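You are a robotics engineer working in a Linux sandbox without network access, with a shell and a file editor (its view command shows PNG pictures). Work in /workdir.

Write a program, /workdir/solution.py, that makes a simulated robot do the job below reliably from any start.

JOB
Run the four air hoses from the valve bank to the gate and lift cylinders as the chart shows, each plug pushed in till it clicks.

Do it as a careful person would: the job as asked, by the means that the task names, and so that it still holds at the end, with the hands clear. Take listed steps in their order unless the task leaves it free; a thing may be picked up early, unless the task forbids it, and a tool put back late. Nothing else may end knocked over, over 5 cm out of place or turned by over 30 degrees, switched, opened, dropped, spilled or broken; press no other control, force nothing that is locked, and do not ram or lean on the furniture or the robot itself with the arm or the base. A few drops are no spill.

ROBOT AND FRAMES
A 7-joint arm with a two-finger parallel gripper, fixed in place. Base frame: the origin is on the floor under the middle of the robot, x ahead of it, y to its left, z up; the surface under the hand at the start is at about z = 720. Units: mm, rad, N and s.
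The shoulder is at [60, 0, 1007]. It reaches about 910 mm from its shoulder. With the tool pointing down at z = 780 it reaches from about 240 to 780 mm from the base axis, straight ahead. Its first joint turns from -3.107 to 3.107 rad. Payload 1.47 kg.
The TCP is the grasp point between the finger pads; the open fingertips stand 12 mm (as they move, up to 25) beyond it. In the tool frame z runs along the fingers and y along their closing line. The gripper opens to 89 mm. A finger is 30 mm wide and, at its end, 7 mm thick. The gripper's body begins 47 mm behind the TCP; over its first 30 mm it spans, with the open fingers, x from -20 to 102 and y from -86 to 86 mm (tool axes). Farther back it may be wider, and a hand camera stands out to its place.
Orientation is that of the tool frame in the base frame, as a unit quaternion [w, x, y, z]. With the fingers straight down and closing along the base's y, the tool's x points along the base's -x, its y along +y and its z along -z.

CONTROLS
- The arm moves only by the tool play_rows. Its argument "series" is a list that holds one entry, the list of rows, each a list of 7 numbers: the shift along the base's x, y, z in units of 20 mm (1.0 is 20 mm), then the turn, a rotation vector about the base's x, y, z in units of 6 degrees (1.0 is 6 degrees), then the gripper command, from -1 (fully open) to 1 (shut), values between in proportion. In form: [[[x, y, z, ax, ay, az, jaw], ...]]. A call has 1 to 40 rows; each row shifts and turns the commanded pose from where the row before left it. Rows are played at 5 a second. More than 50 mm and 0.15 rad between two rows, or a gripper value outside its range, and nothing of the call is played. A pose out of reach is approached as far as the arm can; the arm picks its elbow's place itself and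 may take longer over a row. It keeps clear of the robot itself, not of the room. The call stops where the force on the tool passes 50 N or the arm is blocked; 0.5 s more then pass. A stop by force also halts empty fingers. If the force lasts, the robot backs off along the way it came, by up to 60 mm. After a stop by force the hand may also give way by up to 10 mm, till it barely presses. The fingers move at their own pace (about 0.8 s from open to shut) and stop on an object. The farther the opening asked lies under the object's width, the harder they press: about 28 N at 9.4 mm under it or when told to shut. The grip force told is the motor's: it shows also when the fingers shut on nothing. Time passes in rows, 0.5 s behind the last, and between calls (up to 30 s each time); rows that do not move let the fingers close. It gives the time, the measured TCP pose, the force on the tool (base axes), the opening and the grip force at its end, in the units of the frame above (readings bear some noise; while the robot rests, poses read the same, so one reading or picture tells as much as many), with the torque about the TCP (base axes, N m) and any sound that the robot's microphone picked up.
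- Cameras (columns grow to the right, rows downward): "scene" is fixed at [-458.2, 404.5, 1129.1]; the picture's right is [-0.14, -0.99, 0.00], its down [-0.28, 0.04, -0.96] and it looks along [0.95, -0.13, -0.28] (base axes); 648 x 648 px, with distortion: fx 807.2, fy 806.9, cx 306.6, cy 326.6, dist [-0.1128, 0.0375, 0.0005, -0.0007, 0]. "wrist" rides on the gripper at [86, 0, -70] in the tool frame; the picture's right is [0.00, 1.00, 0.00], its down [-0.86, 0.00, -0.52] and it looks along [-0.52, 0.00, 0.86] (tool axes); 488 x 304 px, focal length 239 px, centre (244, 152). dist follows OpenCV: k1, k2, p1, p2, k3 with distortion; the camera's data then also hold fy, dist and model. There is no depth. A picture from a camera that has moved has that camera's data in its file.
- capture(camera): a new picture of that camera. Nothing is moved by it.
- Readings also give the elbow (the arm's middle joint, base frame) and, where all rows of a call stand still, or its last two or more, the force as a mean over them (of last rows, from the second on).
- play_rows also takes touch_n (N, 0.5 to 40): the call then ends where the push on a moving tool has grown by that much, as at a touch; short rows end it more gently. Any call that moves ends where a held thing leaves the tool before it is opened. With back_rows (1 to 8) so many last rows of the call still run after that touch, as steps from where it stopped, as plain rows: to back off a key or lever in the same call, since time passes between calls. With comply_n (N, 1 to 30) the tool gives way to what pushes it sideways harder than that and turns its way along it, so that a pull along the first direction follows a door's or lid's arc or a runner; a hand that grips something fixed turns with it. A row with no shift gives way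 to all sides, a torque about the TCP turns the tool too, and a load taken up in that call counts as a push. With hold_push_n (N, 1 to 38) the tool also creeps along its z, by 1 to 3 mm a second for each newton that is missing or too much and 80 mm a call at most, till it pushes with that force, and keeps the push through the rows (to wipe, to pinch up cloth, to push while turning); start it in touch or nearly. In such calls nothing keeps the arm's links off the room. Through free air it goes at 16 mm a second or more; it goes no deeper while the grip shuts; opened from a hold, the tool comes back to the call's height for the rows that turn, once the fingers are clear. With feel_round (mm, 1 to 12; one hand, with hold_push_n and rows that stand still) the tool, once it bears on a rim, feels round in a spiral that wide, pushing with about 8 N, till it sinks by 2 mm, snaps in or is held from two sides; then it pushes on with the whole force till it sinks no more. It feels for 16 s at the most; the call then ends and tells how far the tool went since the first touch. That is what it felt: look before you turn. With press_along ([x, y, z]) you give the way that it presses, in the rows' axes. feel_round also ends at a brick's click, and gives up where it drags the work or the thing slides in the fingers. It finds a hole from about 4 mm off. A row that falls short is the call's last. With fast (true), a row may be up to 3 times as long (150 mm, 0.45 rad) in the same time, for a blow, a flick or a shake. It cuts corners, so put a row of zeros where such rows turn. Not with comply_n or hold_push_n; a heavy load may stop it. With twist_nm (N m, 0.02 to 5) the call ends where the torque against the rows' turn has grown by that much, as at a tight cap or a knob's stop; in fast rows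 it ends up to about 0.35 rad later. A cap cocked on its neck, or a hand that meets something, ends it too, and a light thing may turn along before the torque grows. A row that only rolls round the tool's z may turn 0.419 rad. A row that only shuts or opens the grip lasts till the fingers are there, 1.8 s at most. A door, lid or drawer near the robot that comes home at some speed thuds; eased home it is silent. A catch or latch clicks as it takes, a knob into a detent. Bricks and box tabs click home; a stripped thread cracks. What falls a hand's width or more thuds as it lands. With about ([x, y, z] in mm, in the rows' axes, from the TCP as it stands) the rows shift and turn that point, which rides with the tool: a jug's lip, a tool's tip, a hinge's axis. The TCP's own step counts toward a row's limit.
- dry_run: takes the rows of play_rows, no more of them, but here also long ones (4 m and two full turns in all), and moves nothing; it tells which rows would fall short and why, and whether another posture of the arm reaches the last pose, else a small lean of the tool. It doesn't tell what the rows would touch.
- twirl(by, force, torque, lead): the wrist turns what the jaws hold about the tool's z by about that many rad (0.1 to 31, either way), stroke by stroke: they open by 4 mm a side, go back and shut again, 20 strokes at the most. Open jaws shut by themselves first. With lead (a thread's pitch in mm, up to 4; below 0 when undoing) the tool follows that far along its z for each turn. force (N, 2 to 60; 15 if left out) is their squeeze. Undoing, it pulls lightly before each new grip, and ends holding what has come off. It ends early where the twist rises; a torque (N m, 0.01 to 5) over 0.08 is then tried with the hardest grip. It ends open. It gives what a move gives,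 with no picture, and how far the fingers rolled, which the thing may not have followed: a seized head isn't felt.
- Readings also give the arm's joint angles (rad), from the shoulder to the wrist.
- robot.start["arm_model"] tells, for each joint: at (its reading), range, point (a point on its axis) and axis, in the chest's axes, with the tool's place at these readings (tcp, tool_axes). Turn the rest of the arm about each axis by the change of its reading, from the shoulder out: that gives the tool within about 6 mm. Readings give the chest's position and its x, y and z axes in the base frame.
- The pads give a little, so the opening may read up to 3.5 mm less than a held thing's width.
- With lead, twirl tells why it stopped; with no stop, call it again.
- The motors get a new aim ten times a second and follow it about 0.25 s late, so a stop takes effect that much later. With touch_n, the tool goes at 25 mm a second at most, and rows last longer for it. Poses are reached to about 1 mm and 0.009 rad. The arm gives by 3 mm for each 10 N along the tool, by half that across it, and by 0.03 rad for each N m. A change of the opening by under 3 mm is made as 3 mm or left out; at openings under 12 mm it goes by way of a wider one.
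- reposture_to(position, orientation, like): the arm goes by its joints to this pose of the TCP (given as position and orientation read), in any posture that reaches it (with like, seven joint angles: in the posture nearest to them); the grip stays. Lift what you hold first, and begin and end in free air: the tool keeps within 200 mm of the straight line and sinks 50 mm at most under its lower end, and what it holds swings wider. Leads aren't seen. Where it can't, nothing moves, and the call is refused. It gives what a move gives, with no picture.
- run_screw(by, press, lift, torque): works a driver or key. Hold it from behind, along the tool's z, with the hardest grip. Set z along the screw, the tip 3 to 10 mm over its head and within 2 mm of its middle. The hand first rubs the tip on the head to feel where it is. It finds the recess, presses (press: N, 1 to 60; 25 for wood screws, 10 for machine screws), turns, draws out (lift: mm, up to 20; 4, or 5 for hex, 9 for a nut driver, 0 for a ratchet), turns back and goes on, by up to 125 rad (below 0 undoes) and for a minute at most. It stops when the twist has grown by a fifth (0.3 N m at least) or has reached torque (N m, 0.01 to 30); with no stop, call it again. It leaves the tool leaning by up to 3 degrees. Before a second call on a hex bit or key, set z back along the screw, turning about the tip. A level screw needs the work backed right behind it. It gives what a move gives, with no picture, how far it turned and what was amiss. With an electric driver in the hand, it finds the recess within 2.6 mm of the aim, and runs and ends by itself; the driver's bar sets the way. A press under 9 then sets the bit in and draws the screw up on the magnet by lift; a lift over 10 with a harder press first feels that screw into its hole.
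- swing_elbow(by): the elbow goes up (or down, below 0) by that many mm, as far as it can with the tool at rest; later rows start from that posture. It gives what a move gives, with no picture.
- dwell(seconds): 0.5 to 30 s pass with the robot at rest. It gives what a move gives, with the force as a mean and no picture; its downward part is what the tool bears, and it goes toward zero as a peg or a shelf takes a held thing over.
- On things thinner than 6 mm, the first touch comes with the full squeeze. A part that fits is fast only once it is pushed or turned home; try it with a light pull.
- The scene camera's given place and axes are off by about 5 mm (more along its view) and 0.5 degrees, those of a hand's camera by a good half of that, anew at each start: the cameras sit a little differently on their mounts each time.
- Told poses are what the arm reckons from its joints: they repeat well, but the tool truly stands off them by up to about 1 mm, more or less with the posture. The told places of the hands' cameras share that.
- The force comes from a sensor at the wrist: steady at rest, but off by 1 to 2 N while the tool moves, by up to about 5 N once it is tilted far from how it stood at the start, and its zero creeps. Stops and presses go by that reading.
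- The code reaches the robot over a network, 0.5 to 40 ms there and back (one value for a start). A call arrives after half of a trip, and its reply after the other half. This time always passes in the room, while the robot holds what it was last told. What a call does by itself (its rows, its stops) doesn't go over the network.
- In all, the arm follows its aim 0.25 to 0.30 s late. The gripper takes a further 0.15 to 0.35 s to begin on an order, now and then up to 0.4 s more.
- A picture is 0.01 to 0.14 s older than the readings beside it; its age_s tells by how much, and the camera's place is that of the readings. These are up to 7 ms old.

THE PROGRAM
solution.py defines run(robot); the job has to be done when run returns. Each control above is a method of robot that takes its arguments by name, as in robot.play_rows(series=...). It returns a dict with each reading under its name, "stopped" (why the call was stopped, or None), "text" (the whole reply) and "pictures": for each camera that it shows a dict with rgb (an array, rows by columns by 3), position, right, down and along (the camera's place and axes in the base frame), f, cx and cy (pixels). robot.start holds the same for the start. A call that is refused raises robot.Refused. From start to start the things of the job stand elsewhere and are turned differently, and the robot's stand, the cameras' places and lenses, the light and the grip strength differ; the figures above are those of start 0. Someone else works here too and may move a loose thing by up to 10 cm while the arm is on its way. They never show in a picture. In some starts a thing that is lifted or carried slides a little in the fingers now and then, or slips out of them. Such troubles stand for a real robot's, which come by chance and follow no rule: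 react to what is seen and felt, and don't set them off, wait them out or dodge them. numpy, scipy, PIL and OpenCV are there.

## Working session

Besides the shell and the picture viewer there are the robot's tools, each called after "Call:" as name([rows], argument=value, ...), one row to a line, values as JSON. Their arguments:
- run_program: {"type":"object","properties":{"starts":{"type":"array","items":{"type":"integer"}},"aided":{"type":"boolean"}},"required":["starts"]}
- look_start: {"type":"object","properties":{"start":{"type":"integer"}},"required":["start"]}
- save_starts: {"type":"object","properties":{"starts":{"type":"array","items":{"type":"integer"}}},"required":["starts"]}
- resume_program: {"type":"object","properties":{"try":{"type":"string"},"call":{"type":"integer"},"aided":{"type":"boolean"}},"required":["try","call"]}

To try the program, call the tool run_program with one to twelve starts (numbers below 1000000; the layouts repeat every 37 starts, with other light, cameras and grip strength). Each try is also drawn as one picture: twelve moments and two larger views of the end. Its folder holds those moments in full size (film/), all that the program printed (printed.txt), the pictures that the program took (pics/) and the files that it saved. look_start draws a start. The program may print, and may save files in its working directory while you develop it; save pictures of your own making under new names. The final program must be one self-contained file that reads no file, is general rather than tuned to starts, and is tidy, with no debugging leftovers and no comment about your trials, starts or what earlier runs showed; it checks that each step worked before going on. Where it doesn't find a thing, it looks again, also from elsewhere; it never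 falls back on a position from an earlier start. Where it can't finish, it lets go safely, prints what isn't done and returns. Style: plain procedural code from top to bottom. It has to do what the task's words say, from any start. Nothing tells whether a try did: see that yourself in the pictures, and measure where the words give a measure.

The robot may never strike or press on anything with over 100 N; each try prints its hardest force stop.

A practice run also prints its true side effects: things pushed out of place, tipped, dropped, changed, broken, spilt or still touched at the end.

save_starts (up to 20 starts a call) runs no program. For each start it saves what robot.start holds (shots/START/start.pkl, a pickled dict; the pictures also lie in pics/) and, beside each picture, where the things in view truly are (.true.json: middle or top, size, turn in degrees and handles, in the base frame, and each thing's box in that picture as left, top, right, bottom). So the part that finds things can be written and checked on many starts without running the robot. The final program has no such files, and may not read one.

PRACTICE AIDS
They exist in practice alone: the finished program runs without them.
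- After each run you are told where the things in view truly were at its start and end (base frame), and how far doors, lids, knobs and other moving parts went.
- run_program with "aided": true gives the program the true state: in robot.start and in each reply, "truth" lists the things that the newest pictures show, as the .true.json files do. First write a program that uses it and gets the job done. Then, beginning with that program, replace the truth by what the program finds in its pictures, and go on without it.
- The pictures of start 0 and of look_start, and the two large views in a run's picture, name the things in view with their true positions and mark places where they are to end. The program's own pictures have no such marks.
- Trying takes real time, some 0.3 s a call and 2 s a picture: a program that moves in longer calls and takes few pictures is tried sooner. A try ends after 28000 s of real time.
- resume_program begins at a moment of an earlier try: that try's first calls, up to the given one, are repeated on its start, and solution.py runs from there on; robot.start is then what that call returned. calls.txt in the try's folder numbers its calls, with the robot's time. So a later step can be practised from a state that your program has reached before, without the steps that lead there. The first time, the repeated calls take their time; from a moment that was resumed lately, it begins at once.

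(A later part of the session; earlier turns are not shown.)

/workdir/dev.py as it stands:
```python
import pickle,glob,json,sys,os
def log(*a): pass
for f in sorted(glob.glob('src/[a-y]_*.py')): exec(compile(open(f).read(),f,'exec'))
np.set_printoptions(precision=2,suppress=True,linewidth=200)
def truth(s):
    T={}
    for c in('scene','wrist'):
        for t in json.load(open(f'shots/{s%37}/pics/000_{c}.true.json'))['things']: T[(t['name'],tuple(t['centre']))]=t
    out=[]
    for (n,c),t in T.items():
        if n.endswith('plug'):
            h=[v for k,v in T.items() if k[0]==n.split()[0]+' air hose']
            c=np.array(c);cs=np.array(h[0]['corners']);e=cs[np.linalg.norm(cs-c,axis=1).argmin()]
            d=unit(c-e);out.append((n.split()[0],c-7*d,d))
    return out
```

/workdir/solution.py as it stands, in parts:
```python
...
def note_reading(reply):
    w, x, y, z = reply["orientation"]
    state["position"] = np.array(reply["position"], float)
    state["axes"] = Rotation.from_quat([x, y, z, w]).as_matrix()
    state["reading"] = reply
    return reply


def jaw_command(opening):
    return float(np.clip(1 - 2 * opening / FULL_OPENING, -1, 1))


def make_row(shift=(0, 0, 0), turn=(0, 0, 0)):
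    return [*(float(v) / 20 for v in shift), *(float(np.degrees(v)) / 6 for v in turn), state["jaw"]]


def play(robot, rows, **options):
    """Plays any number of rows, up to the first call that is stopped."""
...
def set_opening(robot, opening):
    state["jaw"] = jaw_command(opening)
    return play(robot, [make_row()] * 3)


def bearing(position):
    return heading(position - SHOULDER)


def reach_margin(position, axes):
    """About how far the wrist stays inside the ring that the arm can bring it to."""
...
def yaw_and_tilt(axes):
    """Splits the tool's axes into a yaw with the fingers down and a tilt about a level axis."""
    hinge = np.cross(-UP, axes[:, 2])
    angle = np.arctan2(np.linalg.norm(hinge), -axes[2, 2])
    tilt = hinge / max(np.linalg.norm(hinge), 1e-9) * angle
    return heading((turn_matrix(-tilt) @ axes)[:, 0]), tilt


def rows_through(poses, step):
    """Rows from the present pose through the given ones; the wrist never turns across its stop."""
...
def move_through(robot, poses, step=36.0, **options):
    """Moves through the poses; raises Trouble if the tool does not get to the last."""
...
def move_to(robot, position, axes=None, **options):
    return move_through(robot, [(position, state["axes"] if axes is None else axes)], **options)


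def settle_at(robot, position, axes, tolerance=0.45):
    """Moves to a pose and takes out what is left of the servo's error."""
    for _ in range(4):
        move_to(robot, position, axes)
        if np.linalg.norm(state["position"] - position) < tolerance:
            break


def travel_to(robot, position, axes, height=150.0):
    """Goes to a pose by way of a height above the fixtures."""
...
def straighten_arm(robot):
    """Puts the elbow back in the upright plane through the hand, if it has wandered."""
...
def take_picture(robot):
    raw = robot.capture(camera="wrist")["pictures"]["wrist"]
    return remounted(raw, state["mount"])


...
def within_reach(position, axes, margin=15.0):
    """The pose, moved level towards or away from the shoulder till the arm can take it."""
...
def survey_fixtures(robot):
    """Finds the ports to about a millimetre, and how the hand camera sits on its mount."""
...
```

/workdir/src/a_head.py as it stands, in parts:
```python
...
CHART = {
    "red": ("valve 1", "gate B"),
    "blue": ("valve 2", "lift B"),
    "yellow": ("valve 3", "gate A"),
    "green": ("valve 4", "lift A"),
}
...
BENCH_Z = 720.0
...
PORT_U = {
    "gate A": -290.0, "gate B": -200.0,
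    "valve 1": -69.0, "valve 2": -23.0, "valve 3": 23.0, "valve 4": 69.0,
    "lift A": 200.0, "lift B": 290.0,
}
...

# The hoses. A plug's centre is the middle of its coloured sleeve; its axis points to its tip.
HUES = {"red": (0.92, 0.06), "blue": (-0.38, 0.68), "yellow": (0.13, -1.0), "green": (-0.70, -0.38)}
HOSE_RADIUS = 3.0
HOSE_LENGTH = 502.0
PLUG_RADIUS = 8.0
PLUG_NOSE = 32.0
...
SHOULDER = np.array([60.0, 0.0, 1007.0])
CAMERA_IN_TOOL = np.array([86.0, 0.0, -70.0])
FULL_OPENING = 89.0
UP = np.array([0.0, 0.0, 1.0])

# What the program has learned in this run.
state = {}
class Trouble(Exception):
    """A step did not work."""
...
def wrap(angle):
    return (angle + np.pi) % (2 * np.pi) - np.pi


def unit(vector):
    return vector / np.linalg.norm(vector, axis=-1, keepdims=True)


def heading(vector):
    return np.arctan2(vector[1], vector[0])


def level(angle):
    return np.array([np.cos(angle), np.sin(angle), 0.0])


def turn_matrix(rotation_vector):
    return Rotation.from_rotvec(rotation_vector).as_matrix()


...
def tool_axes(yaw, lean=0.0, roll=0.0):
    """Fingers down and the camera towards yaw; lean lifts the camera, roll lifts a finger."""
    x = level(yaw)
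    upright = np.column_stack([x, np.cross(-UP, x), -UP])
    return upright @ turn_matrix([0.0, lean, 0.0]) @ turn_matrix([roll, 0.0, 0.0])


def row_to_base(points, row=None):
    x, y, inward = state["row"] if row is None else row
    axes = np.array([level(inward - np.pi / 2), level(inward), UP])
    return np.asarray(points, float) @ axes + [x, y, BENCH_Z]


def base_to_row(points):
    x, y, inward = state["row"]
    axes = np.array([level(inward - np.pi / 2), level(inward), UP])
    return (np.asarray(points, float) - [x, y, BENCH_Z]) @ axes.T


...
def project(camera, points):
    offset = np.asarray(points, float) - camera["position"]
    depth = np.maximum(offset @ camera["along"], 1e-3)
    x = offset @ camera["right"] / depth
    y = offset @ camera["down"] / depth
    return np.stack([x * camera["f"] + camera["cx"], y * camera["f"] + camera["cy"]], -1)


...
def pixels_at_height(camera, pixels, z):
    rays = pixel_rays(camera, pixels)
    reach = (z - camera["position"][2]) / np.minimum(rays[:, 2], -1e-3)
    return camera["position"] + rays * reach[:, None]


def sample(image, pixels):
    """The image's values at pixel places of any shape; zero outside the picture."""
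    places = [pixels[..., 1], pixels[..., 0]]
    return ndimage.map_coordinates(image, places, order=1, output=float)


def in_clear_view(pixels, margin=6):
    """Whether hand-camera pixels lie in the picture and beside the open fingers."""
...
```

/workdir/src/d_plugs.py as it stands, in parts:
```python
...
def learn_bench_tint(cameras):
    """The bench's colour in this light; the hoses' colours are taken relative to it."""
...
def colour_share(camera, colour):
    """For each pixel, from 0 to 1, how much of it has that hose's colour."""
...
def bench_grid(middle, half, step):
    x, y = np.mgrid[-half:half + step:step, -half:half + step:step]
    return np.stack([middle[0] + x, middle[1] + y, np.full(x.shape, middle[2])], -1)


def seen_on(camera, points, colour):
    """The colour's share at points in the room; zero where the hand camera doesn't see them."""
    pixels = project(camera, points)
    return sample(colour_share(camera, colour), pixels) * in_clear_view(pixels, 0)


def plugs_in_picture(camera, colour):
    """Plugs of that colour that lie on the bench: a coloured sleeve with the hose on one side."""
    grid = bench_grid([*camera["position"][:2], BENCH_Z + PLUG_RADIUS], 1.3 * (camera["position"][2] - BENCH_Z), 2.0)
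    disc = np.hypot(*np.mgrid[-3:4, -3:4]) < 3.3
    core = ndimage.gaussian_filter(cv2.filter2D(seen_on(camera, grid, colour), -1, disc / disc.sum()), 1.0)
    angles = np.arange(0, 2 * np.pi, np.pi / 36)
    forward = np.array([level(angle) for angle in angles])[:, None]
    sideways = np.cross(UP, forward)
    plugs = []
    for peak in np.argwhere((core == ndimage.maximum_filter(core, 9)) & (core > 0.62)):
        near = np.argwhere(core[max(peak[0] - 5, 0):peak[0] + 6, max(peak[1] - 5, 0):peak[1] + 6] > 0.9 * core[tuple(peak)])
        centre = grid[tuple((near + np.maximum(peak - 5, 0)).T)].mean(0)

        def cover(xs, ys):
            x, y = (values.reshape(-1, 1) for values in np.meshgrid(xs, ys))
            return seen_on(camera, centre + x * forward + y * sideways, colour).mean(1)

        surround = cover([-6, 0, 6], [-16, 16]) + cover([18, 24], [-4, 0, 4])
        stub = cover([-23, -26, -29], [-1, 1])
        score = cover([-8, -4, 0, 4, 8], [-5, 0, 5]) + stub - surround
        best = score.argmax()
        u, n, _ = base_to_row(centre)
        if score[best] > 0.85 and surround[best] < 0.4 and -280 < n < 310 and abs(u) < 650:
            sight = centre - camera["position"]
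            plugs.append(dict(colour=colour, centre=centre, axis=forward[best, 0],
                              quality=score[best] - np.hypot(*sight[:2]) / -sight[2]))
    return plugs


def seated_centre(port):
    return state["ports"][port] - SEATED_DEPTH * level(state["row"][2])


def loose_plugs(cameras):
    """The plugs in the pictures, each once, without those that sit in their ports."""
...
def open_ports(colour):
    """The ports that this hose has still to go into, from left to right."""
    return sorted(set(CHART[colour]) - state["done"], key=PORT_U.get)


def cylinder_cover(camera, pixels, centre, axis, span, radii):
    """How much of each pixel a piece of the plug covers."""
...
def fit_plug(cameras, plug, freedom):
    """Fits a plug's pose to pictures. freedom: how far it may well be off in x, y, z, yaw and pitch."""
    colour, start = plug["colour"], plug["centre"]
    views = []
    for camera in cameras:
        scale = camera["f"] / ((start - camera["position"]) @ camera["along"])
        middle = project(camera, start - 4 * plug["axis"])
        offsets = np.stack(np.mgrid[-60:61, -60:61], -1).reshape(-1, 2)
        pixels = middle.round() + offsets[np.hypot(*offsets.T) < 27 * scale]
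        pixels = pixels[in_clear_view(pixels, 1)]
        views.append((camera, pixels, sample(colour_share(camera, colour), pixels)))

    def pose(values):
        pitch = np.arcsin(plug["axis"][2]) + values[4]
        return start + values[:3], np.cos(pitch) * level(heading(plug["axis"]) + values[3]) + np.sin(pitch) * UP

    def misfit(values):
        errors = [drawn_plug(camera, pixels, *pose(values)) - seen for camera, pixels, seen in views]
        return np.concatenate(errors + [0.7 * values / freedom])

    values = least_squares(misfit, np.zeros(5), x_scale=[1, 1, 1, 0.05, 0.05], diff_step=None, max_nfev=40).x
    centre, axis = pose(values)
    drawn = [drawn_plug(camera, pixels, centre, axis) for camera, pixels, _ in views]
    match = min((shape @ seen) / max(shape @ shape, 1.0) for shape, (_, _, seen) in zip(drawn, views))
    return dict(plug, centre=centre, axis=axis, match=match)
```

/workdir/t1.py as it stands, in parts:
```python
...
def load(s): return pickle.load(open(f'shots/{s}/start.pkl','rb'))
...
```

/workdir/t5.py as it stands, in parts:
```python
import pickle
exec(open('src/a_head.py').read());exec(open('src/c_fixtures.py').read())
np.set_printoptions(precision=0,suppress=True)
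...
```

View /workdir/v/sh17.png

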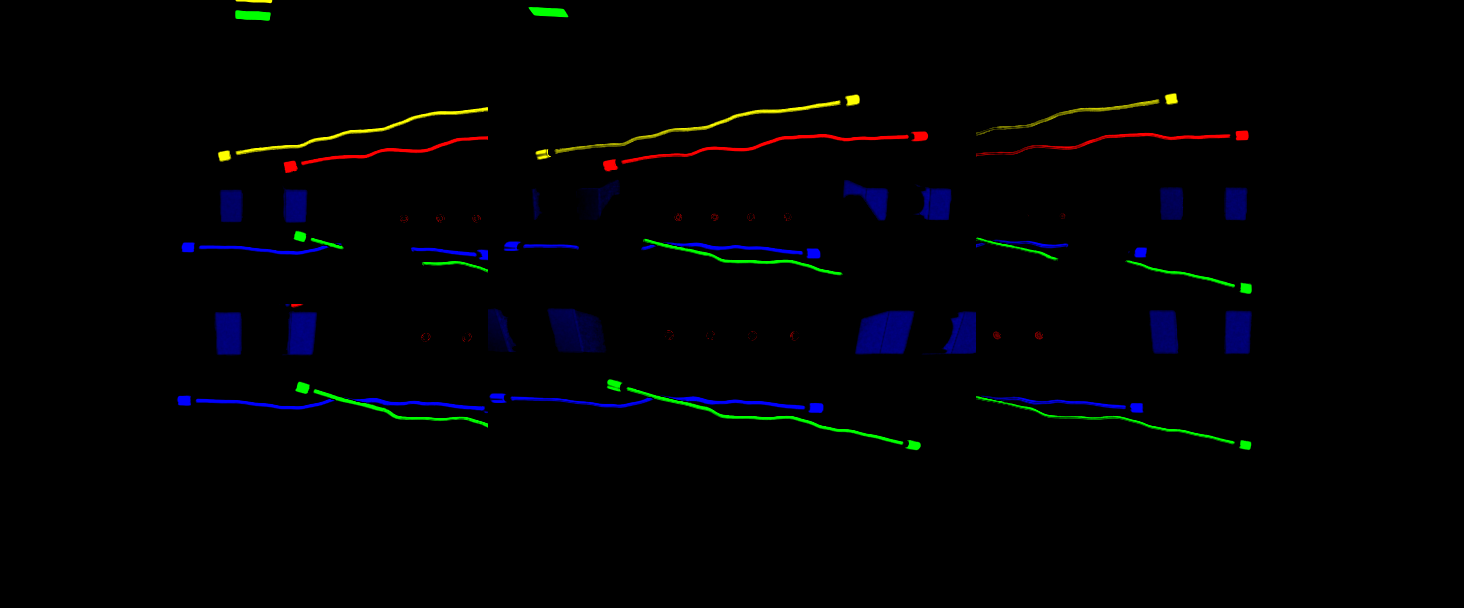

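```bash
cd /workdir && python3 - <<'E'
s=open('src/d_plugs.py').read()
s=s.replace('''        stub = cover([-23, -26, -29], [-1, 1])
''','''        thick = np.minimum(cover([-14, -18, -22], [-5]), cover([-14, -18, -22], [5]))
        stub = cover([-23, -26, -29], [-1, 1])
''').replace("surround[best] < 0.4 and","surround[best] < 0.4 and thick[best] < 0.3 and")
open('src/d_plugs.py','w').write(s)
E
python3 t10.py 2>&1 | cut -c1-420; python3 - <<'E'
import os;os.chdir('/workdir')
exec(open('dev.py').read())
rows=pickle.load(open('rows.pkl','rb'))
for s in range(37):
    state['row']=np.array(rows[s],float)
    ch=[t for c in('scene','wrist') for t in json.load(open(f'shots/{s}/pics/000_{c}.true.json'))['things'] if t['name']=='hose chart']
    if not ch: print(s,'-');continue
    t=ch[0];c=np.array(t['centre']);a=level(np.radians(t['yaw']));b=np.cross(UP,a)
    if b@level(state['row'][2])<0:a,b=-a,-b
    L,Rr=c-a*t['size'][0]/2-b*t['size'][1]/2,c+a*t['size'][0]/2-b*t['size'][1]/2
    o=f"{s} {t['size']} L{base_to_row(L)[:2].round()} R{base_to_row(Rr)[:2].round()} "
    for col,p,d in truth(s):
        q=base_to_row(p)
        if q[1]>60 and q[0]<0: o+=f' {col}{q[:2].round()} along {(p-L)@a:.0f} before {-(p-L)@b:.0f} r {np.hypot(*(p-SHOULDER)[:2]):.0f};'
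    print(o)
E
```

```text
[ WARN:0@2.063] global loadsave.cpp:1063 imwrite_ Unsupported depth image for selected encoder is fallbacked to CV_8U.
2 [ 0.05 -0.14] 8 0.9s r(2,2,1.8) r(1,-1,1.8) b(2,3,1.6) b(3,-2,1.6) y(2,1,1.6) y(2,-3,1.2) g(2,0,1.3) g(1,-5,1.4)  [('green', array([-150.,  281.,    8.]), np.float64(1.1)), ('yellow', array([-136.,  307.,    8.]), np.float64(1.06)), ('green', array([-143.,  282.,    8.]), np.float64(0.96))]
3 [ 0.08 -0.14] 8 1.0s r(3,-2,1.5) r(2,1,1.6) b(1,2,1.7) b(3,-3,1.3) y(1,-3,1.1) y(6,1,1.1) g(444,4,1.1) g(536,-6,1.1)  [('green', array([-241., -141.,    8.]), np.float64(1.03)), ('green', array([-244., -140.,    8.]), np.float64(0.7)), ('green', array([ 262., -112.,    8.]), np.float64(0.82)), ('green', array([ 258., -112.,    8.]), np.float64(1.08)), ('green', array([ 257., -111.,    8.]), np.float64(0.93)), ('yel
5 [ 0.08 -0.17] 8 0.8s r(1,0,1.5) r(4,0,1.4) b(1,0,1.3) b(4,0,1.2) y(1,-2,1.3) y(0,-0,1.2) g(0,2,1.3) g(3,0,1.3)  []
8 [ 0.06 -0.06] 8 0.9s r(3,2,1.7) r(2,-1,1.7) b(3,2,1.6) b(1,1,1.6) y(3,3,1.5) y(3,-5,1.6) g(1,4,1.5) g(1,-3,1.6)  []
9 [ 0.08 -0.16] 8 0.9s r(0,3,1.6) r(2,3,1.7) b(3,-1,1.7) b(0,-1,1.4) y(1,-4,1.6) y(2,2,1.3) g(1,4,1.6) g(1,-3,1.4)  []
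13 [ 0.07 -0.13] 8 0.8s r(2,0,1.7) r(2,0,1.7) b(1,0,1.3) b(2,-5,1.3) y(1,5,1.4) y(1,0,1.5) g(2,3,1.5) g(2,-2,1.4)  [('yellow', array([-144.,  297.,    8.]), np.float64(1.1)), ('green', array([-138.,  272.,    8.]), np.float64(1.22)), ('green', array([-111.,  271.,    8.]), np.float64(1.11)), ('green', array([-90., 273.,   8.]), np.float64(0.95))]
14 [ 0.12 -0.19] 8 0.9s r(1,2,1.7) b(1,1,1.8) b(2,-4,1.9) y(2,3,1.6) y(2,3,1.4) g(1,5,1.6) g(1,-2,1.6)  [('green', array([-78., 290.,   8.]), np.float64(0.94)), ('green', array([-66., 288.,   8.]), np.float64(0.87))]
17 [ 0.06 -0.14] 8 0.8s r(2,5,1.7) b(3,2,1.7) b(1,2,1.6) y(2,5,1.6) y(1,0,1.4) g(1,-0,1.7)  [('green', array([-295.,  309.,    8.]), np.float64(0.99))]
20 [ 0.06 -0.16] 8 0.9s r(3,-19,1.5) r(2,3,1.7) b(2,4,1.5) b(1,-1,1.3) y(3,4,1.6) y(2,-4,1.5) g(2,3,1.4) g(3,3,1.5)  [('red', array([-107.,   36.,    8.]), np.float64(0.58)), ('red', array([-69.,  63.,   8.]), np.float64(0.74)), ('red', array([-49.,  45.,   8.]), np.float64(0.62)), ('red', array([-3., 66.,  8.]), np.float64(0.73)), ('green', array([-109.,  296.,    8.]), np.float64(0.9))]
25 [ 0.1  -0.17] 8 0.8s r(1,3,1.4) r(1,5,1.5) b(2,2,0.9) b(2,2,1.0) y(0,2,1.4) y(1,-3,1.2) g(0,0,1.0) g(503,-180,1.0)  [('green', array([253., -91.,   8.]), np.float64(0.73)), ('green', array([250., -91.,   8.]), np.float64(0.83)), ('green', array([250., -90.,   8.]), np.float64(0.51)), ('green', array([-137.,  295.,    8.]), np.float64(0.57))]
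26 [ 0.11 -0.18] 8 0.8s r(2,-3,1.6) r(3,2,1.6) b(2,4,1.6) b(2,-4,1.3) y(3,-0,1.4) y(2,-0,1.2) g(2,0,1.3)  [('green', array([-184.,  270.,    8.]), np.float64(0.76)), ('green', array([-160.,  270.,    8.]), np.float64(0.92))]
34 [ 0.07 -0.21] 8 0.8s r(3,-3,1.5) r(3,-3,1.6) b(2,-0,1.4) b(2,-2,1.8) y(1,-0,1.3) y(1,-0,1.3) g(3,0,1.4) g(3,-2,1.5)  [('green', array([-183.,  307.,    8.]), np.float64(0.98)), ('green', array([-159.,  308.,    8.]), np.float64(1.21))]
0 -
1 -
2 [420.0, 193.0, 265.0] L[-186.  250.] R[234. 228.]  red[-218.  123.] along -26 before 129 r 580; yellow[-298.  197.] along -109 before 59 r 662;
3 [420.0, 193.0, 265.0] L[-165.  263.] R[254. 227.]  red[-153.   96.] along 26 before 166 r 560; yellow[-176.  169.] along -3 before 95 r 629;
4 -
5 -
6 [420.0, 193.0, 265.0] L[-258.  228.] R[162. 221.]  red[-346.  129.] along -87 before 101 r 481; yellow[-306.  170.] along -47 before 59 r 515;
7 -
8 [420.0, 193.0, 265.0] L[-204.  261.] R[215. 239.]  red[-171.  108.] along 41 before 150 r 565; yellow[-131.  171.] along 78 before 86 r 630;
9 -
10 [420.0, 193.0, 265.0] L[-277.  272.] R[143. 272.]  red[-336.   93.] along -59 before 178 r 557;
11 [420.0, 193.0, 265.0] L[-258.  222.] R[161. 244.]  red[-221.  136.] along 33 before 87 r 526; yellow[-297.  113.] along -44 before 107 r 513;
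12 -
13 -
14 -
15 -
16 -
17 -
18 [420.0, 193.0, 265.0] L[-127.  197.] R[287. 263.]  red[-199.  104.] along -85 before 80 r 448; yellow[-170.  161.] along -48 before 29 r 502;
19 -
20 -
21 -
22 -
23 -
24 -
25 -
26 -
27 -
28 -
29 -
30 -
31 [420.0, 193.0, 265.0] L[-300.  244.] R[119. 215.]  red[-251.  127.] along 57 before 113 r 594; yellow[-207.   95.] along 103 before 142 r 555;
32 -
33 -
34 -
35 -
36 -
```

```bash
cd /workdir && python3 - <<'E'
s=open('src/a_head.py').read()
s=s.replace('''
# The hoses.''','''BODIES = np.array([  # from u, to u, from n, to n, top
    [-125, 125, -11, 61, 4], [-97, 97, 0, 50, 70], [-84, 84, 6, 46, 102],
    [156, 334, -12, 62, 4], [184, 216, 0, 50, 70], [216, 274, 2, 48, 66], [274, 306, 0, 50, 70], [306, 364, 12, 38, 55],
    [-334, -156, -12, 62, 4], [-216, -184, 0, 50, 70], [-274, -216, 2, 48, 66], [-306, -274, 0, 50, 70],
    [-364, -306, 12, 38, 55],
], float)

# The hoses.''')
s=s.replace('''FULL_OPENING = 89.0
''','''FULL_OPENING = 89.0
PICK_OPENING = 22.0
FINGERTIP = 24.5
''')
open('src/a_head.py','w').write(s)

s=open('src/d_plugs.py').read()
s=s.replace('''def seen_on(camera, points, colour):
    """The colour's share at points in the room; zero where the hand camera doesn't see them."""
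    pixels = project(camera, points)
    return sample(colour_share(camera, colour), pixels) * in_clear_view(pixels, 0)
''','''def open_view(camera):
    """The pixels that show neither the fingers nor the fixtures."""
    if "open view" not in camera:
        row, column = np.indices(camera["rgb"].shape[:2])
        view = in_clear_view(np.stack([column, row], -1), 0).astype(np.uint8)
        for left, right, front, back, top in BODIES[BODIES[:, 4] > 10]:
            corners = row_to_base(list(itertools.product((left, right), (front, back), (0, top))))
            if ((corners - camera["position"]) @ camera["along"]).min() > 5:
                cv2.fillConvexPoly(view, cv2.convexHull(project(camera, corners).round().astype(np.int32)), 0)
        camera["open view"] = view
    return camera["open view"]


def seen_on(camera, points, colour):
    """The colour's share at points in the room; zero where the hand camera doesn't see them."""
    pixels = project(camera, points)
    return sample(colour_share(camera, colour), pixels) * sample(open_view(camera), pixels)


def hose_points(cameras, middle, half, step):
    """For each colour, the places on the bench that its hose covers, each in the steepest view."""
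    grid = bench_grid([*middle[:2], BENCH_Z + HOSE_RADIUS + 1], half, step).reshape(-1, 3)
    u, n, _ = base_to_row(grid).T
    grid = grid[(n > -260) & (n < 250) & (np.abs(u) < 650)]
    slants = [np.hypot(*(grid - camera["position"])[:, :2].T) / (camera["position"][2] - BENCH_Z)
              + 10 * (sample(open_view(camera), project(camera, grid)) < 0.99) for camera in cameras]
    best = np.argmin(slants, axis=0), np.arange(len(grid))
    return {colour: grid[np.array([seen_on(camera, grid, colour) for camera in cameras])[best] > 0.5]
            for colour in CHART}
''')
s=s.replace('''        thick = np.minimum(cover([-14, -18, -22], [-5]), cover([-14, -18, -22], [5]))
''','''        across = np.arange(-12, 13, 3)
        narrows = cover([-14, -18, -22, -26], across) < 0.6 * cover([-4, 0, 4], across)
''').replace("thick[best] < 0.3","narrows[best]").replace("n < 310","n < 285")
s=s.replace(", diff_step=None","")
open('src/d_plugs.py','w').write(s)
E
cat > src/e_grasp.py <<'E'
# ---------------------------------------------------------------- picking things up

def hand_outline(opening):
    """Points on the outside of the fingers, the gripper and its camera, in the tool frame."""
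    points = [(x, y, -56.0) for x in range(35, 110, 10) for y in (-18, 0, 18)]
    for z in np.arange(FINGERTIP, -80, -3.75):
        wide = opening / 2 + np.interp(-z, [-18, -17, 12, 22, 32, 42], [7, 13.5, 13.5, 23, 35, 51])
        deep = np.interp(-z, [40, 47, 55], [15, 22, 32])
        points += [(x * deep, y * wide, z) for x in (-1, 0, 1) for y in (-1, -0.5, 0, 0.5, 1)]
    return np.array(points)


def fixture_distance(points):
    """How far each point is from the nearest fixture."""
    u, n, z = base_to_row(points).T[..., None]
    left, right, front, back, top = BODIES.T
    gaps = np.maximum([np.maximum(left - u, u - right), np.maximum(front - n, n - back), z - top], 0)
    return np.linalg.norm(gaps, axis=0).min(-1)


def hand_clearance(position, axes):
    return fixture_distance(position + hand_outline(PICK_OPENING) @ axes.T).min()


def count_under_fingers(points, position, yaw, inner):
    """How many of the points lie where the fingers come down, or between them beyond inner."""
    x, y, _ = np.abs((points - position) @ tool_axes(yaw)).T
    return int(np.sum((x < 16.5) & (y > inner) & (y < PICK_OPENING / 2 + 8.5)))


def feasible_yaw(position, yaw):
    return bearing(position) - np.clip(wrap(bearing(position) - yaw), -2.98, 2.98)


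def plan_grasp(plug, clutter):
    """The best way to take the plug, or None. It is firm if the pads reach well past the plug's middle."""
    centre, pitch = plug["centre"], np.arcsin(plug["axis"][2])
    yaw = feasible_yaw(centre, heading(plug["axis"]))
    lean = np.clip(pitch, -0.35, 0.35)
    rolls = np.radians([0, 4, -4, 7, -7, 11, -11, 14, -14, 17, -17])
    for roll, shift in itertools.product(rolls, (0.0, -4.0, 4.0, -12.0, 12.0)):
        axes = tool_axes(yaw, lean, roll)
        corner = (PICK_OPENING / 2 + 7) * abs(axes[2, 1]) + 15 * abs(axes[2, 0])
        depth = min(7.0, (centre[2] - BENCH_Z - 0.7 - corner) / -axes[2, 2])
        position = centre + axes @ [shift - 2.0, 0.0, depth - FINGERTIP]
        tips = position + FINGERTIP * axes[:, 2]
        if depth < 1.8 or reach_margin(position, axes) < 4 or hand_clearance(position, axes) < 2.0:
            continue
        if count_under_fingers(clutter, tips, yaw, PLUG_RADIUS + 3) <= 2:
            return dict(position=position, axes=axes, firm=depth > 4.8 and abs(shift) < 5 and abs(pitch - lean) < 0.05)
    return None


def all_points(points_by_colour, plugs=()):
    """The hoses' points together with points on the metal noses of the plugs."""
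    noses = [plug["centre"] + x * plug["axis"] + y * np.cross(UP, plug["axis"])
             for plug in plugs for x in range(10, 33, 3) for y in ((-7, 0, 7) if x < 19 else (-3, 3))]
    return np.vstack([*points_by_colour.values(), np.reshape(noses, (-1, 3))])


def look_closely(robot, plug):
    """Measures a plug from aside and from above; returns it with the clutter round it."""
    centre = plug["centre"]
    yaw = feasible_yaw(centre, heading(plug["axis"]))
    side = level(yaw + np.pi / 2)
    side *= np.sign(side @ (SHOULDER - centre)) * (1 if np.hypot(*(centre - SHOULDER)[:2]) > 380 else -1)
    cameras = []
    for tilt, height in ((0.42, 150.0), (0.0, 125.0)):
        axes = turn_matrix(tilt * np.cross(UP, side)) @ tool_axes(yaw)
        travel_to(robot, *within_reach(centre - height * axes[:, 2], axes), height=130.0)
        cameras.append(take_picture(robot))
    near = [other for other in plugs_in_picture(cameras[-1], plug["colour"])
            if np.linalg.norm(other["centre"] - centre) < 45]
    if not near:
        raise Trouble(f"the {plug['colour']} plug is not where it was seen")
    plug = min(near, key=lambda other: np.linalg.norm(other["centre"] - centre))
    plug = fit_plug(cameras, highest_match(cameras, plug), [8, 8, 8, 0.3, 0.2])
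    log("close", plug["colour"], base_to_row(plug["centre"]), np.degrees([heading(plug["axis"]) - state["row"][2] + np.pi / 2, np.arcsin(plug["axis"][2])]), round(plug["match"], 2))  # DEBUG
    if plug["centre"][2] < BENCH_Z + PLUG_RADIUS + 1.8:
        flat = dict(plug, centre=np.array([*plug["centre"][:2], BENCH_Z + PLUG_RADIUS]), axis=level(heading(plug["axis"])))
        plug = fit_plug(cameras, flat, [8, 8, 1e-3, 0.3, 1e-5])
    if plug["match"] < 0.6:
        raise Trouble(f"the {plug['colour']} plug is not seen well")
    return plug, clutter_round(cameras[-1], plug)


def highest_match(cameras, plug):
    """The plug, moved along the last camera's sight to the height at which the first agrees."""
    pixel = project(cameras[-1], plug["centre"])
    places = np.vstack([pixels_at_height(cameras[-1], pixel, BENCH_Z + z) for z in np.arange(PLUG_RADIUS, 70, 2)])
    patch = bench_grid(np.zeros(3), 6.0, 3.0).reshape(-1, 3)
    shares = sample(colour_share(cameras[0], plug["colour"]), project(cameras[0], places[:, None] + patch)).mean(1)
    return dict(plug, centre=places[np.argmax(shares > 0.9 * shares.max() - 1e-6)])


def clutter_round(camera, plug):
    """Points of hoses and other plugs round this plug."""
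    points = hose_points([camera], plug["centre"], 60.0, 1.5)
    own = points[plug["colour"]]
    points[plug["colour"]] = own[cylinder_cover(camera, project(camera, own), plug["centre"], plug["axis"], (-13, 13), (11, 11)) < 0.5]
    others = [other for colour in CHART for other in plugs_in_picture(camera, colour)
              if np.linalg.norm(other["centre"] - plug["centre"]) > 12 and other["colour"] != plug["colour"]]
    return all_points(points, others)


def lower_to(robot, position, axes):
    """Goes the last bit to a pose slowly; stops at a touch. Returns how much of the way is left."""
    play(robot, rows_through([(position, axes)], 3.0), touch_n=5)
    return np.linalg.norm(state["position"] - position)


def close_fingers(robot):
    state["jaw"] = 1.0
    return play(robot, [make_row()] * 4)["width"]


def holds_plug():
    return abs(state["reading"]["width"] - 2 * PLUG_RADIUS) < 1.2


def take_plug(robot, plug, grasp):
    """Comes down on the plug, makes sure that it still lies there, and grips it."""
    position, axes = grasp["position"], grasp["axes"]
    set_opening(robot, PICK_OPENING)
    move_to(robot, position - 70 * axes[:, 2], axes)
    settle_at(robot, position - 26 * axes[:, 2], axes, 0.7)
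    camera = take_picture(robot)
    now = fit_plug([camera], plug, [4, 4, 1e-3, 0.15, 1e-5])
    shift = now["centre"] - plug["centre"]
    log("hover", shift @ axes, np.degrees(heading(now["axis"]) - heading(plug["axis"])).round(1), round(now["match"], 2))  # DEBUG
    if now["match"] < 0.6 or np.linalg.norm(shift) > 4:
        raise Trouble(f"the {plug['colour']} plug has moved")
    left = lower_to(robot, position + shift, axes)
    if left > 4.5:
        raise Trouble(f"something is in the way of the {plug['colour']} plug")
    state["held"] = plug["colour"]
    close_fingers(robot)
    grip = (now["centre"] - state["position"]) @ state["axes"]
    state["grip"] = np.array([grip[0], 0.0, grip[2]])
    state["grip pitch"] = np.arcsin(-now["axis"] @ state["axes"][:, 2])
    log("grip", round(left, 1), grip, state["reading"]["width"], state["reading"]["wrist_force"])  # DEBUG
    if not holds_plug():
        raise Trouble(f"the grip on the {plug['colour']} plug is not clean")
    return grasp["firm"] and FINGERTIP - grip[2] > 4.0


def plug_in_hand(robot):
    """The held plug's centre in the tool frame and its pitch, as the hand camera sees them."""
    camera = take_picture(robot)
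    flip = np.array([1.0, -1.0, -1.0])
    for name in ("right", "down", "along"):
        camera[name] = camera[name] @ state["axes"] * flip
    camera["position"] = (camera["position"] - state["position"]) @ state["axes"] * flip
    pitch = state["grip pitch"]
    expected = dict(colour=state["held"], centre=state["grip"] * flip, axis=np.array([np.cos(pitch), 0, np.sin(pitch)]))
    plug = fit_plug([camera], expected, [4, 2, 4, 0.01, 0.1])
    log("in hand", plug["centre"] * flip, np.degrees(np.arcsin(plug["axis"][2])).round(1), round(plug["match"], 2), truth_in_hand())  # DEBUG
    return plug["centre"] * flip, np.arcsin(plug["axis"][2]), plug["match"]


def let_go(robot):
    """Opens the fingers a little and draws them up clear of the fixtures."""
    if state["jaw"] > jaw_command(PICK_OPENING):
        set_opening(robot, PICK_OPENING + 2)
    state["held"] = None
    low = BENCH_Z + 150.0 - state["position"][2]
    if low > 0:
        play(robot, rows_through([(state["position"] - 25 * state["axes"][:, 2], state["axes"])], 13.0))
        play(robot, rows_through([(state["position"] + UP * max(low - 25, 1), state["axes"])], 30.0))
    set_opening(robot, FULL_OPENING)


E
cat > src/f_carry.py <<'E'
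# ---------------------------------------------------------------- carrying and plugging in

def tilted_outward(place, axes, offset, margin=20.0):
    """The pose that has the tool's point offset at that place, tilted no more than the reach asks."""
    hinge = np.cross(level(bearing(place)), UP)
    poses = [turn_matrix(hinge * tilt) @ axes for tilt in np.arange(0, 1.45, 0.05)]
    poses = [(place - tilted @ offset, tilted) for tilted in poses]
    margins = np.minimum([reach_margin(*pose) for pose in poses], margin)
    return poses[np.argmax(margins)]


def carry_through(robot, poses, step=26.0):
    move_through(robot, poses, step)
    if state["reading"]["width"] < 2.5:
        raise Trouble(f"the {state['held']} hose slipped out")


def hoist_to_front(robot, port):
    """Lifts the whole hose over the fixtures and lays it down in front, up to the port."""
    u, n, _ = base_to_row(state["position"])
    yaw, inward = yaw_and_tilt(state["axes"])[0], state["row"][2]
    lane = 125.0 if n > 25 else -100.0
    top = HOSE_LENGTH + 130.0
    far = PORT_U[port] - HOSE_LENGTH + 50.0
    turn = wrap(bearing(state["position"]) - yaw) - wrap(bearing(state["position"]) - inward)
    stations = np.array([
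        [u, n, 70.0, 0], [u, lane, 220.0, 0], [u, lane, top, 0], [u, lane, top, 0],
        [far, -65.0, top, turn], [far, -65.0, HOSE_LENGTH + 30.0, turn], [far + 130.0, -65.0, HOSE_LENGTH - 120.0, turn],
        [PORT_U[port] - 30.0, -60.0, 110.0, turn],
    ])
    poses = []
    for first, second in zip(stations, stations[1:]):
        for station in np.linspace(first, second, int(np.linalg.norm(second - first) / 50) + 2)[1:]:
            poses.append(tilted_outward(row_to_base(station[:3]), tool_axes(yaw + station[3]), state["grip"]))
    carry_through(robot, [(state["position"] + 60 * UP, state["axes"])] + poses)


def plugging_pose(port, gap):
    """The tool pose that holds the plug straight before the port, its tip at that gap."""
    inward = state["row"][2]
    centre = state["ports"][port] - (PLUG_NOSE + gap) * level(inward)
    seated = seated_centre(port)
    for roll in sorted(np.radians(np.arange(-24, 25, 2)), key=abs):
        axes = turn_matrix(roll * level(inward)) @ tool_axes(inward, -state["grip pitch"])
        if reach_margin(seated - axes @ state["grip"], axes) > 18:
            break
    return centre - axes @ state["grip"], axes


def carry_to_port(robot, port):
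    position, axes = plugging_pose(port, 8.0)
    height = BENCH_Z + (110.0 if base_to_row(state["position"])[1] < -25 else 150.0)
    poses = [(np.array([*position[:2], height]), axes)]
    if state["position"][2] < height - 10:
        towards = unit((position - state["position"]) * [1, 1, 0])
        poses[:0] = [(state["position"] - 22 * state["axes"][:, 2], state["axes"]),
                     (np.array([*state["position"][:2], height]) + 12 * towards, state["axes"])]
    carry_through(robot, poses)


def plug_depth(port):
    """How far the held plug is from sitting home in the port."""
    centre = state["position"] + state["axes"] @ state["grip"]
    return (seated_centre(port) - centre) @ level(state["row"][2])


def holds_against_pull(robot):
    """Pulls lightly at the plug; a latched plug doesn't come."""
    inward = level(state["row"][2])
    start = state["position"]
    reply = play(robot, [make_row(-0.8 * inward)] * 8, touch_n=5)
    log("pull", round((start - state["position"]) @ inward, 1), reply["heard"], reply["stopped"] and reply["stopped"][:60])  # DEBUG
    return bool(reply["stopped"]) and (start - state["position"]) @ inward < 4.5 and holds_plug()


def push_home(robot, port):
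    """Pushes the held plug into the port till it clicks, feeling for the hole if need be."""
    inward = level(state["row"][2])
    for attempt in range(3):
        position, axes = plugging_pose(port, 5.0)
        settle_at(robot, position, axes)
        reply = play(robot, [make_row(inward)] * 24, touch_n=4)
        log("touch", port, round(plug_depth(port), 1), np.array(reply["wrist_force"]) @ axes, reply["heard"])  # DEBUG
        along = [float(v) for v in inward]
        if plug_depth(port) > 9.5:
            reply = play(robot, [make_row()] * 10, hold_push_n=24, feel_round=5 + 2 * attempt, press_along=along)
        else:
            reply = play(robot, [make_row(0.8 * inward)] * 18, touch_n=26)
        log("push", round(plug_depth(port), 1), (state["position"] - position) @ axes, np.array(reply["wrist_force"]) @ axes, reply["heard"], reply["width"], reply["stopped"] and reply["stopped"][:150])  # DEBUG
        if not holds_plug():
            raise Trouble(f"the {state['held']} plug slipped out at {port}")
        if plug_depth(port) < 4.0 or "snap" in str(reply["heard"]):
            force = np.array(reply["wrist_force"]) @ inward
            if force < -6:
                play(robot, [make_row(inward * force * 0.12)] * 1)
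            if holds_against_pull(robot):
                return
        move_to(robot, state["position"] - inward * (24 - plug_depth(port)), step=5.0)
    raise Trouble(f"the {state['held']} plug did not click into {port}")


def free_spot(near, yaw, clutter, within=130.0):
    """A place on the bench near the given one where a plug can be taken again with ease."""
    spots = bench_grid([*near[:2], BENCH_Z + PLUG_RADIUS], 500.0, 10.0).reshape(-1, 3)
    u, n, _ = base_to_row(spots).T
    behind = base_to_row(near)[1] > 25
    radius = np.hypot(*(spots - SHOULDER)[:, :2].T)
    allowed = (n > 125) & (n < 175) if behind else (n > -165) & (n < -80)
    spots = spots[allowed & (np.abs(u) < 520) & (radius > 240) & (radius < 700)]
    tree = cKDTree(np.vstack([clutter[:, :2], [[1e4, 1e4]]]))
    room = np.min([tree.query((spots + x * level(yaw))[:, :2])[0] for x in (-20, 0, 25)], axis=0)
    distance = np.linalg.norm(spots - near, axis=1)
    return spots[np.argmax(np.minimum(room, 38) - 0.08 * distance - 0.3 * np.maximum(distance - within, 0))]


def other_hoses(colour):
    return all_points({name: points for name, points in state["hoses"].items() if name != colour})


def put_down(robot):
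    """Lays the held plug on a free spot and lets go."""
    centre = state["position"] + state["axes"] @ state["grip"]
    yaw = yaw_and_tilt(state["axes"])[0]
    spot = free_spot(centre, yaw, other_hoses(state["held"]))
    axes = tool_axes(feasible_yaw(spot, yaw))
    position = spot - axes @ state["grip"]
    low = fixture_distance(np.linspace(centre, spot, 20) * [1, 1, 0] + (BENCH_Z + 20) * UP).min() > 15
    height = max(BENCH_Z + (50.0 if low and centre[2] < BENCH_Z + 30 else 150.0), position[2] + 20)
    log("put down", base_to_row(spot), height - BENCH_Z)  # DEBUG
    carry_through(robot, [(np.array([*state["position"][:2], height]), state["axes"]),
                          (np.array([*position[:2], height]), axes), (position + 14 * UP, axes)])
    lower_to(robot, position + UP, axes)
    let_go(robot)


E
cat > src/g_main.py <<'E'
# ---------------------------------------------------------------- the job

def look_over(robot, n, lean):
    """Three pictures from above, along the row."""
    places = [-300.0, 0.0, 300.0]
    cameras = []
    for u in places[::-1] if base_to_row(state["position"])[0] > 0 else places:
        axes = tool_axes(state["row"][2], lean)
        travel_to(robot, *within_reach(row_to_base([u, n, 400.0]) - axes @ CAMERA_IN_TOOL, axes))
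        straighten_arm(robot)
        cameras.append(take_picture(robot))
    return cameras


def list_tasks(plugs):
    """For each plug that lies loose: (cost, plug, its port, whether the hose has to be hoisted)."""
    tasks = []
    for plug in plugs:
        colour = plug["colour"]
        ports = open_ports(colour)
        u, n, _ = base_to_row(plug["centre"])
        mates = [base_to_row(other["centre"]) for other in plugs if other["colour"] == colour and other is not plug]
        if len(ports) == 1:
            cost, port, hoist = 20.0, ports[0], False
        elif mates and max(n, mates[0][1]) < 62:
            rightmost = u > mates[0][0]
            cost, port, hoist = (0.0 if rightmost else 35.0), ports[int(rightmost)], False
        else:
            cost, port, hoist = 100.0 + n / 20, ports[1], True
        grasp = plan_grasp(plug, all_points({"others": other_hoses(colour)}, [other for other in plugs if other is not plug]))
        cost += u / 100 + (40 if grasp is None else 0 if grasp["firm"] else 8) + 25 * state["failures"].get((colour, u > 0), 0)
        tasks.append((cost, plug, port, hoist))
    return sorted(tasks, key=lambda task: task[0])


def next_task(robot):
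    """Looks over the bench, first in front of the fixtures and then behind them, and chooses a plug."""
    cameras = []
    for n, lean in ((-30.0, 0.35), (130.0, 0.45)):
        cameras += look_over(robot, n, lean)
        if "bench tint" not in state:
            learn_bench_tint(cameras)
        state["hoses"] = hose_points(cameras, row_to_base([0, 0, 0]), 700.0, 3.0)
        tasks = list_tasks(loose_plugs(cameras))
        log("tasks", [(round(c), p["colour"], base_to_row(p["centre"])[:2].round().tolist(), port, h) for c, p, port, h in tasks])  # DEBUG
        if tasks and tasks[0][0] < 90:
            break
    if not tasks:
        raise Trouble("no loose plug was found")
    return tasks[0][1:]


def connect(robot, plug, port, hoist):
    """Takes the plug and puts it into the port, or at least lays it where it is easier to take."""
    plug, clutter = look_closely(robot, plug)
    grasp = plan_grasp(plug, clutter)
    if grasp is None:
        raise Trouble("no grasp")
    log("grasp", np.degrees(yaw_and_tilt(grasp["axes"])[1]), grasp["firm"])  # DEBUG
    if not take_plug(robot, plug, grasp):
        put_down(robot)
        return
    plug_in_hand(robot)
    if hoist:
        hoist_to_front(robot, port)
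    carry_to_port(robot, port)
    plug_in_hand(robot)
    push_home(robot, port)
    state["done"].add(port)
    let_go(robot)


def run(robot):
    state.clear()
    state.update(jaw=-1.0, mount=np.zeros(6), done=set(), failures={}, held=None)
    note_reading(robot.start)
    survey_fixtures(robot)
    for _ in range(13):
        if len(state["done"]) == len(PORT_U):
            break
        key = None
        try:
            plug, port, hoist = next_task(robot)
            key = plug["colour"], base_to_row(plug["centre"])[0] > 0
            log("=== task", plug["colour"], port, hoist, state["reading"]["time"], state["calls"])  # DEBUG
            connect(robot, plug, port, hoist)
        except Trouble as trouble:
            log("TROUBLE", trouble, state["reading"]["time"], state["calls"], state["reading"]["stopped"], base_to_row(state["position"]), np.round(state["reading"]["joint angles"], 2))  # DEBUG
            state["failures"][key] = state["failures"].get(key, 0) + 1
            if state["held"] and holds_plug():
                put_down(robot)
            let_go(robot)
    look_over(robot, -30.0, 0.35)
    print("done", sorted(state["done"]))
E
cat > src/z_debug.py <<'E'


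# DEBUG-BEGIN
import pickle
np.set_printoptions(precision=1, suppress=True, linewidth=250)
def log(*a): print(*a, file=open('log.txt', 'a'))
_last = {}
def truth_in_hand():
    out = []
    for t in _last.get('truth') or []:
        if t['name'] == state['held'] + ' hose plug':
            p = (np.array(t['centre']) - state['position']) @ state['axes']
            if np.linalg.norm(p) < 60: out.append(((p - [7, 0, 0]).round(1).tolist(), t.get('tilt')))
    return out
_run = run
def run(robot):
    class Spy:
        Refused = robot.Refused
        start = robot.start
        def __getattr__(self, name):
            def call(**k):
                r = getattr(robot, name)(**k)
                state['calls'] = state.get('calls', 0) + 1
                if 'truth' in r: _last['truth'] = r['truth']
                if r.get('heard'): log('   heard', r['heard'], state['calls'])
                if name == 'capture':
                    pickle.dump({k: v for k, v in state.items() if k not in ('reading', 'hoses')}, open(f"state{state['calls']:03d}.pkl", 'wb'))
                return r
            return call
    _run(Spy())
# DEBUG-END
E
cat > build.sh <<'E'
#!/bin/bash
cd /workdir && cat src/[a-y]_*.py src/z_debug.py > solution.py && python3 -m pyflakes solution.py 2>/dev/null; python3 -c "compile(open('solution.py').read(),'s','exec')"
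E
chmod +x build.sh; echo >> src/d_plugs.py; echo >> src/d_plugs.py; ./build.sh; python3 t10.py 2>&1 | cut -c1-300; cat runs/012_start0/calls.txt | head -8 | cut -c1-200; ls runs/009_start2/ runs/009_start2/pics | head -40
```

```text
[ WARN:0@2.378] global loadsave.cpp:1063 imwrite_ Unsupported depth image for selected encoder is fallbacked to CV_8U.
2 [ 0.05 -0.14] 8 1.1s r(2,2,1.8) r(1,-1,1.8) b(2,3,1.6) b(3,-2,1.6) y(2,1,1.6) y(2,-3,1.2) g(2,0,1.3) g(1,-5,1.4)  []
3 [ 0.08 -0.14] 8 1.0s r(3,-2,1.5) r(2,1,1.6) b(1,2,1.7) b(3,-3,1.3) y(1,-3,1.1) y(6,1,1.1) g(1,4,1.0) g(1,-1,1.1)  []
5 [ 0.08 -0.17] 8 1.0s r(1,0,1.5) r(4,0,1.4) b(1,0,1.3) b(4,0,1.2) y(1,-2,1.3) y(0,-0,1.2) g(0,2,1.3) g(3,0,1.3)  []
8 [ 0.06 -0.06] 8 1.0s r(3,2,1.7) r(2,-1,1.7) b(3,2,1.6) b(1,1,1.6) y(3,3,1.5) y(3,-5,1.6) g(1,4,1.5) g(1,-3,1.6)  []
9 [ 0.08 -0.16] 8 1.0s r(0,3,1.6) r(2,3,1.7) b(3,-1,1.7) b(0,-1,1.4) y(1,-4,1.6) y(2,2,1.3) g(1,4,1.6) g(1,-3,1.4)  []
13 [ 0.07 -0.13] 8 1.0s r(2,0,1.7) r(2,0,1.7) b(1,0,1.3) b(2,-5,1.3) y(1,5,1.4) y(1,0,1.5) g(2,3,1.5) g(2,-2,1.4)  []
14 [ 0.12 -0.19] 8 1.0s r(1,2,1.7) b(1,1,1.8) b(2,-4,1.9) y(2,3,1.6) y(2,3,1.4) g(1,5,1.6) g(1,-2,1.6)  []
17 [ 0.06 -0.14] 8 0.9s r(2,5,1.7) b(3,2,1.7) b(1,2,1.6) y(2,5,1.6) y(1,0,1.4) g(1,-0,1.7)  []
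20 [ 0.06 -0.16] 8 0.9s r(3,-19,1.5) r(2,3,1.7) b(2,4,1.5) b(1,-1,1.3) y(3,4,1.6) y(2,-4,1.5) g(2,3,1.4) g(3,3,1.5)  []
25 [ 0.1  -0.17] 8 0.9s r(1,3,1.4) r(1,5,1.5) b(2,2,0.9) b(2,2,1.0) y(0,2,1.4) y(1,-3,1.2) g(0,0,1.0) g(1,0,0.8)  []
26 [ 0.11 -0.18] 8 0.9s r(2,-3,1.6) r(3,2,1.6) b(2,4,1.6) b(2,-4,1.3) y(3,-0,1.4) y(2,-0,1.2) g(2,0,1.3)  []
34 [ 0.07 -0.21] 8 0.9s r(3,-3,1.5) r(3,-3,1.6) b(2,-0,1.4) b(2,-2,1.8) y(1,-0,1.3) y(1,-0,1.3) g(3,0,1.4) g(3,-2,1.5)  []
1 2.0 s play_rows
2 4.9 s play_rows
3 11.4 s play_rows
4 13.2 s play_rows
5 15.4 s play_rows
6 20.7 s play_rows
7 22.2 s play_rows
8 25.0 s play_rows
runs/009_start2/:
calls.txt
film
film.png
log.txt
pics
printed.txt
solution.py
survey.pkl

runs/009_start2/pics:
000_scene.json
000_scene.png
000_wrist.json
000_wrist.png
002_wrist.json
002_wrist.png
005_wrist.json
005_wrist.png
008_wrist.json
008_wrist.png
010_wrist.json
010_wrist.png
013_wrist.json
013_wrist.png
017_wrist.json
017_wrist.png
020_wrist.json
020_wrist.png
022_wrist.json
022_wrist.png
024_wrist.json
024_wrist.png
028_wrist.json
028_wrist.png
031_wrist.json
031_wrist.png
033_wrist.json
033_wrist.png
```

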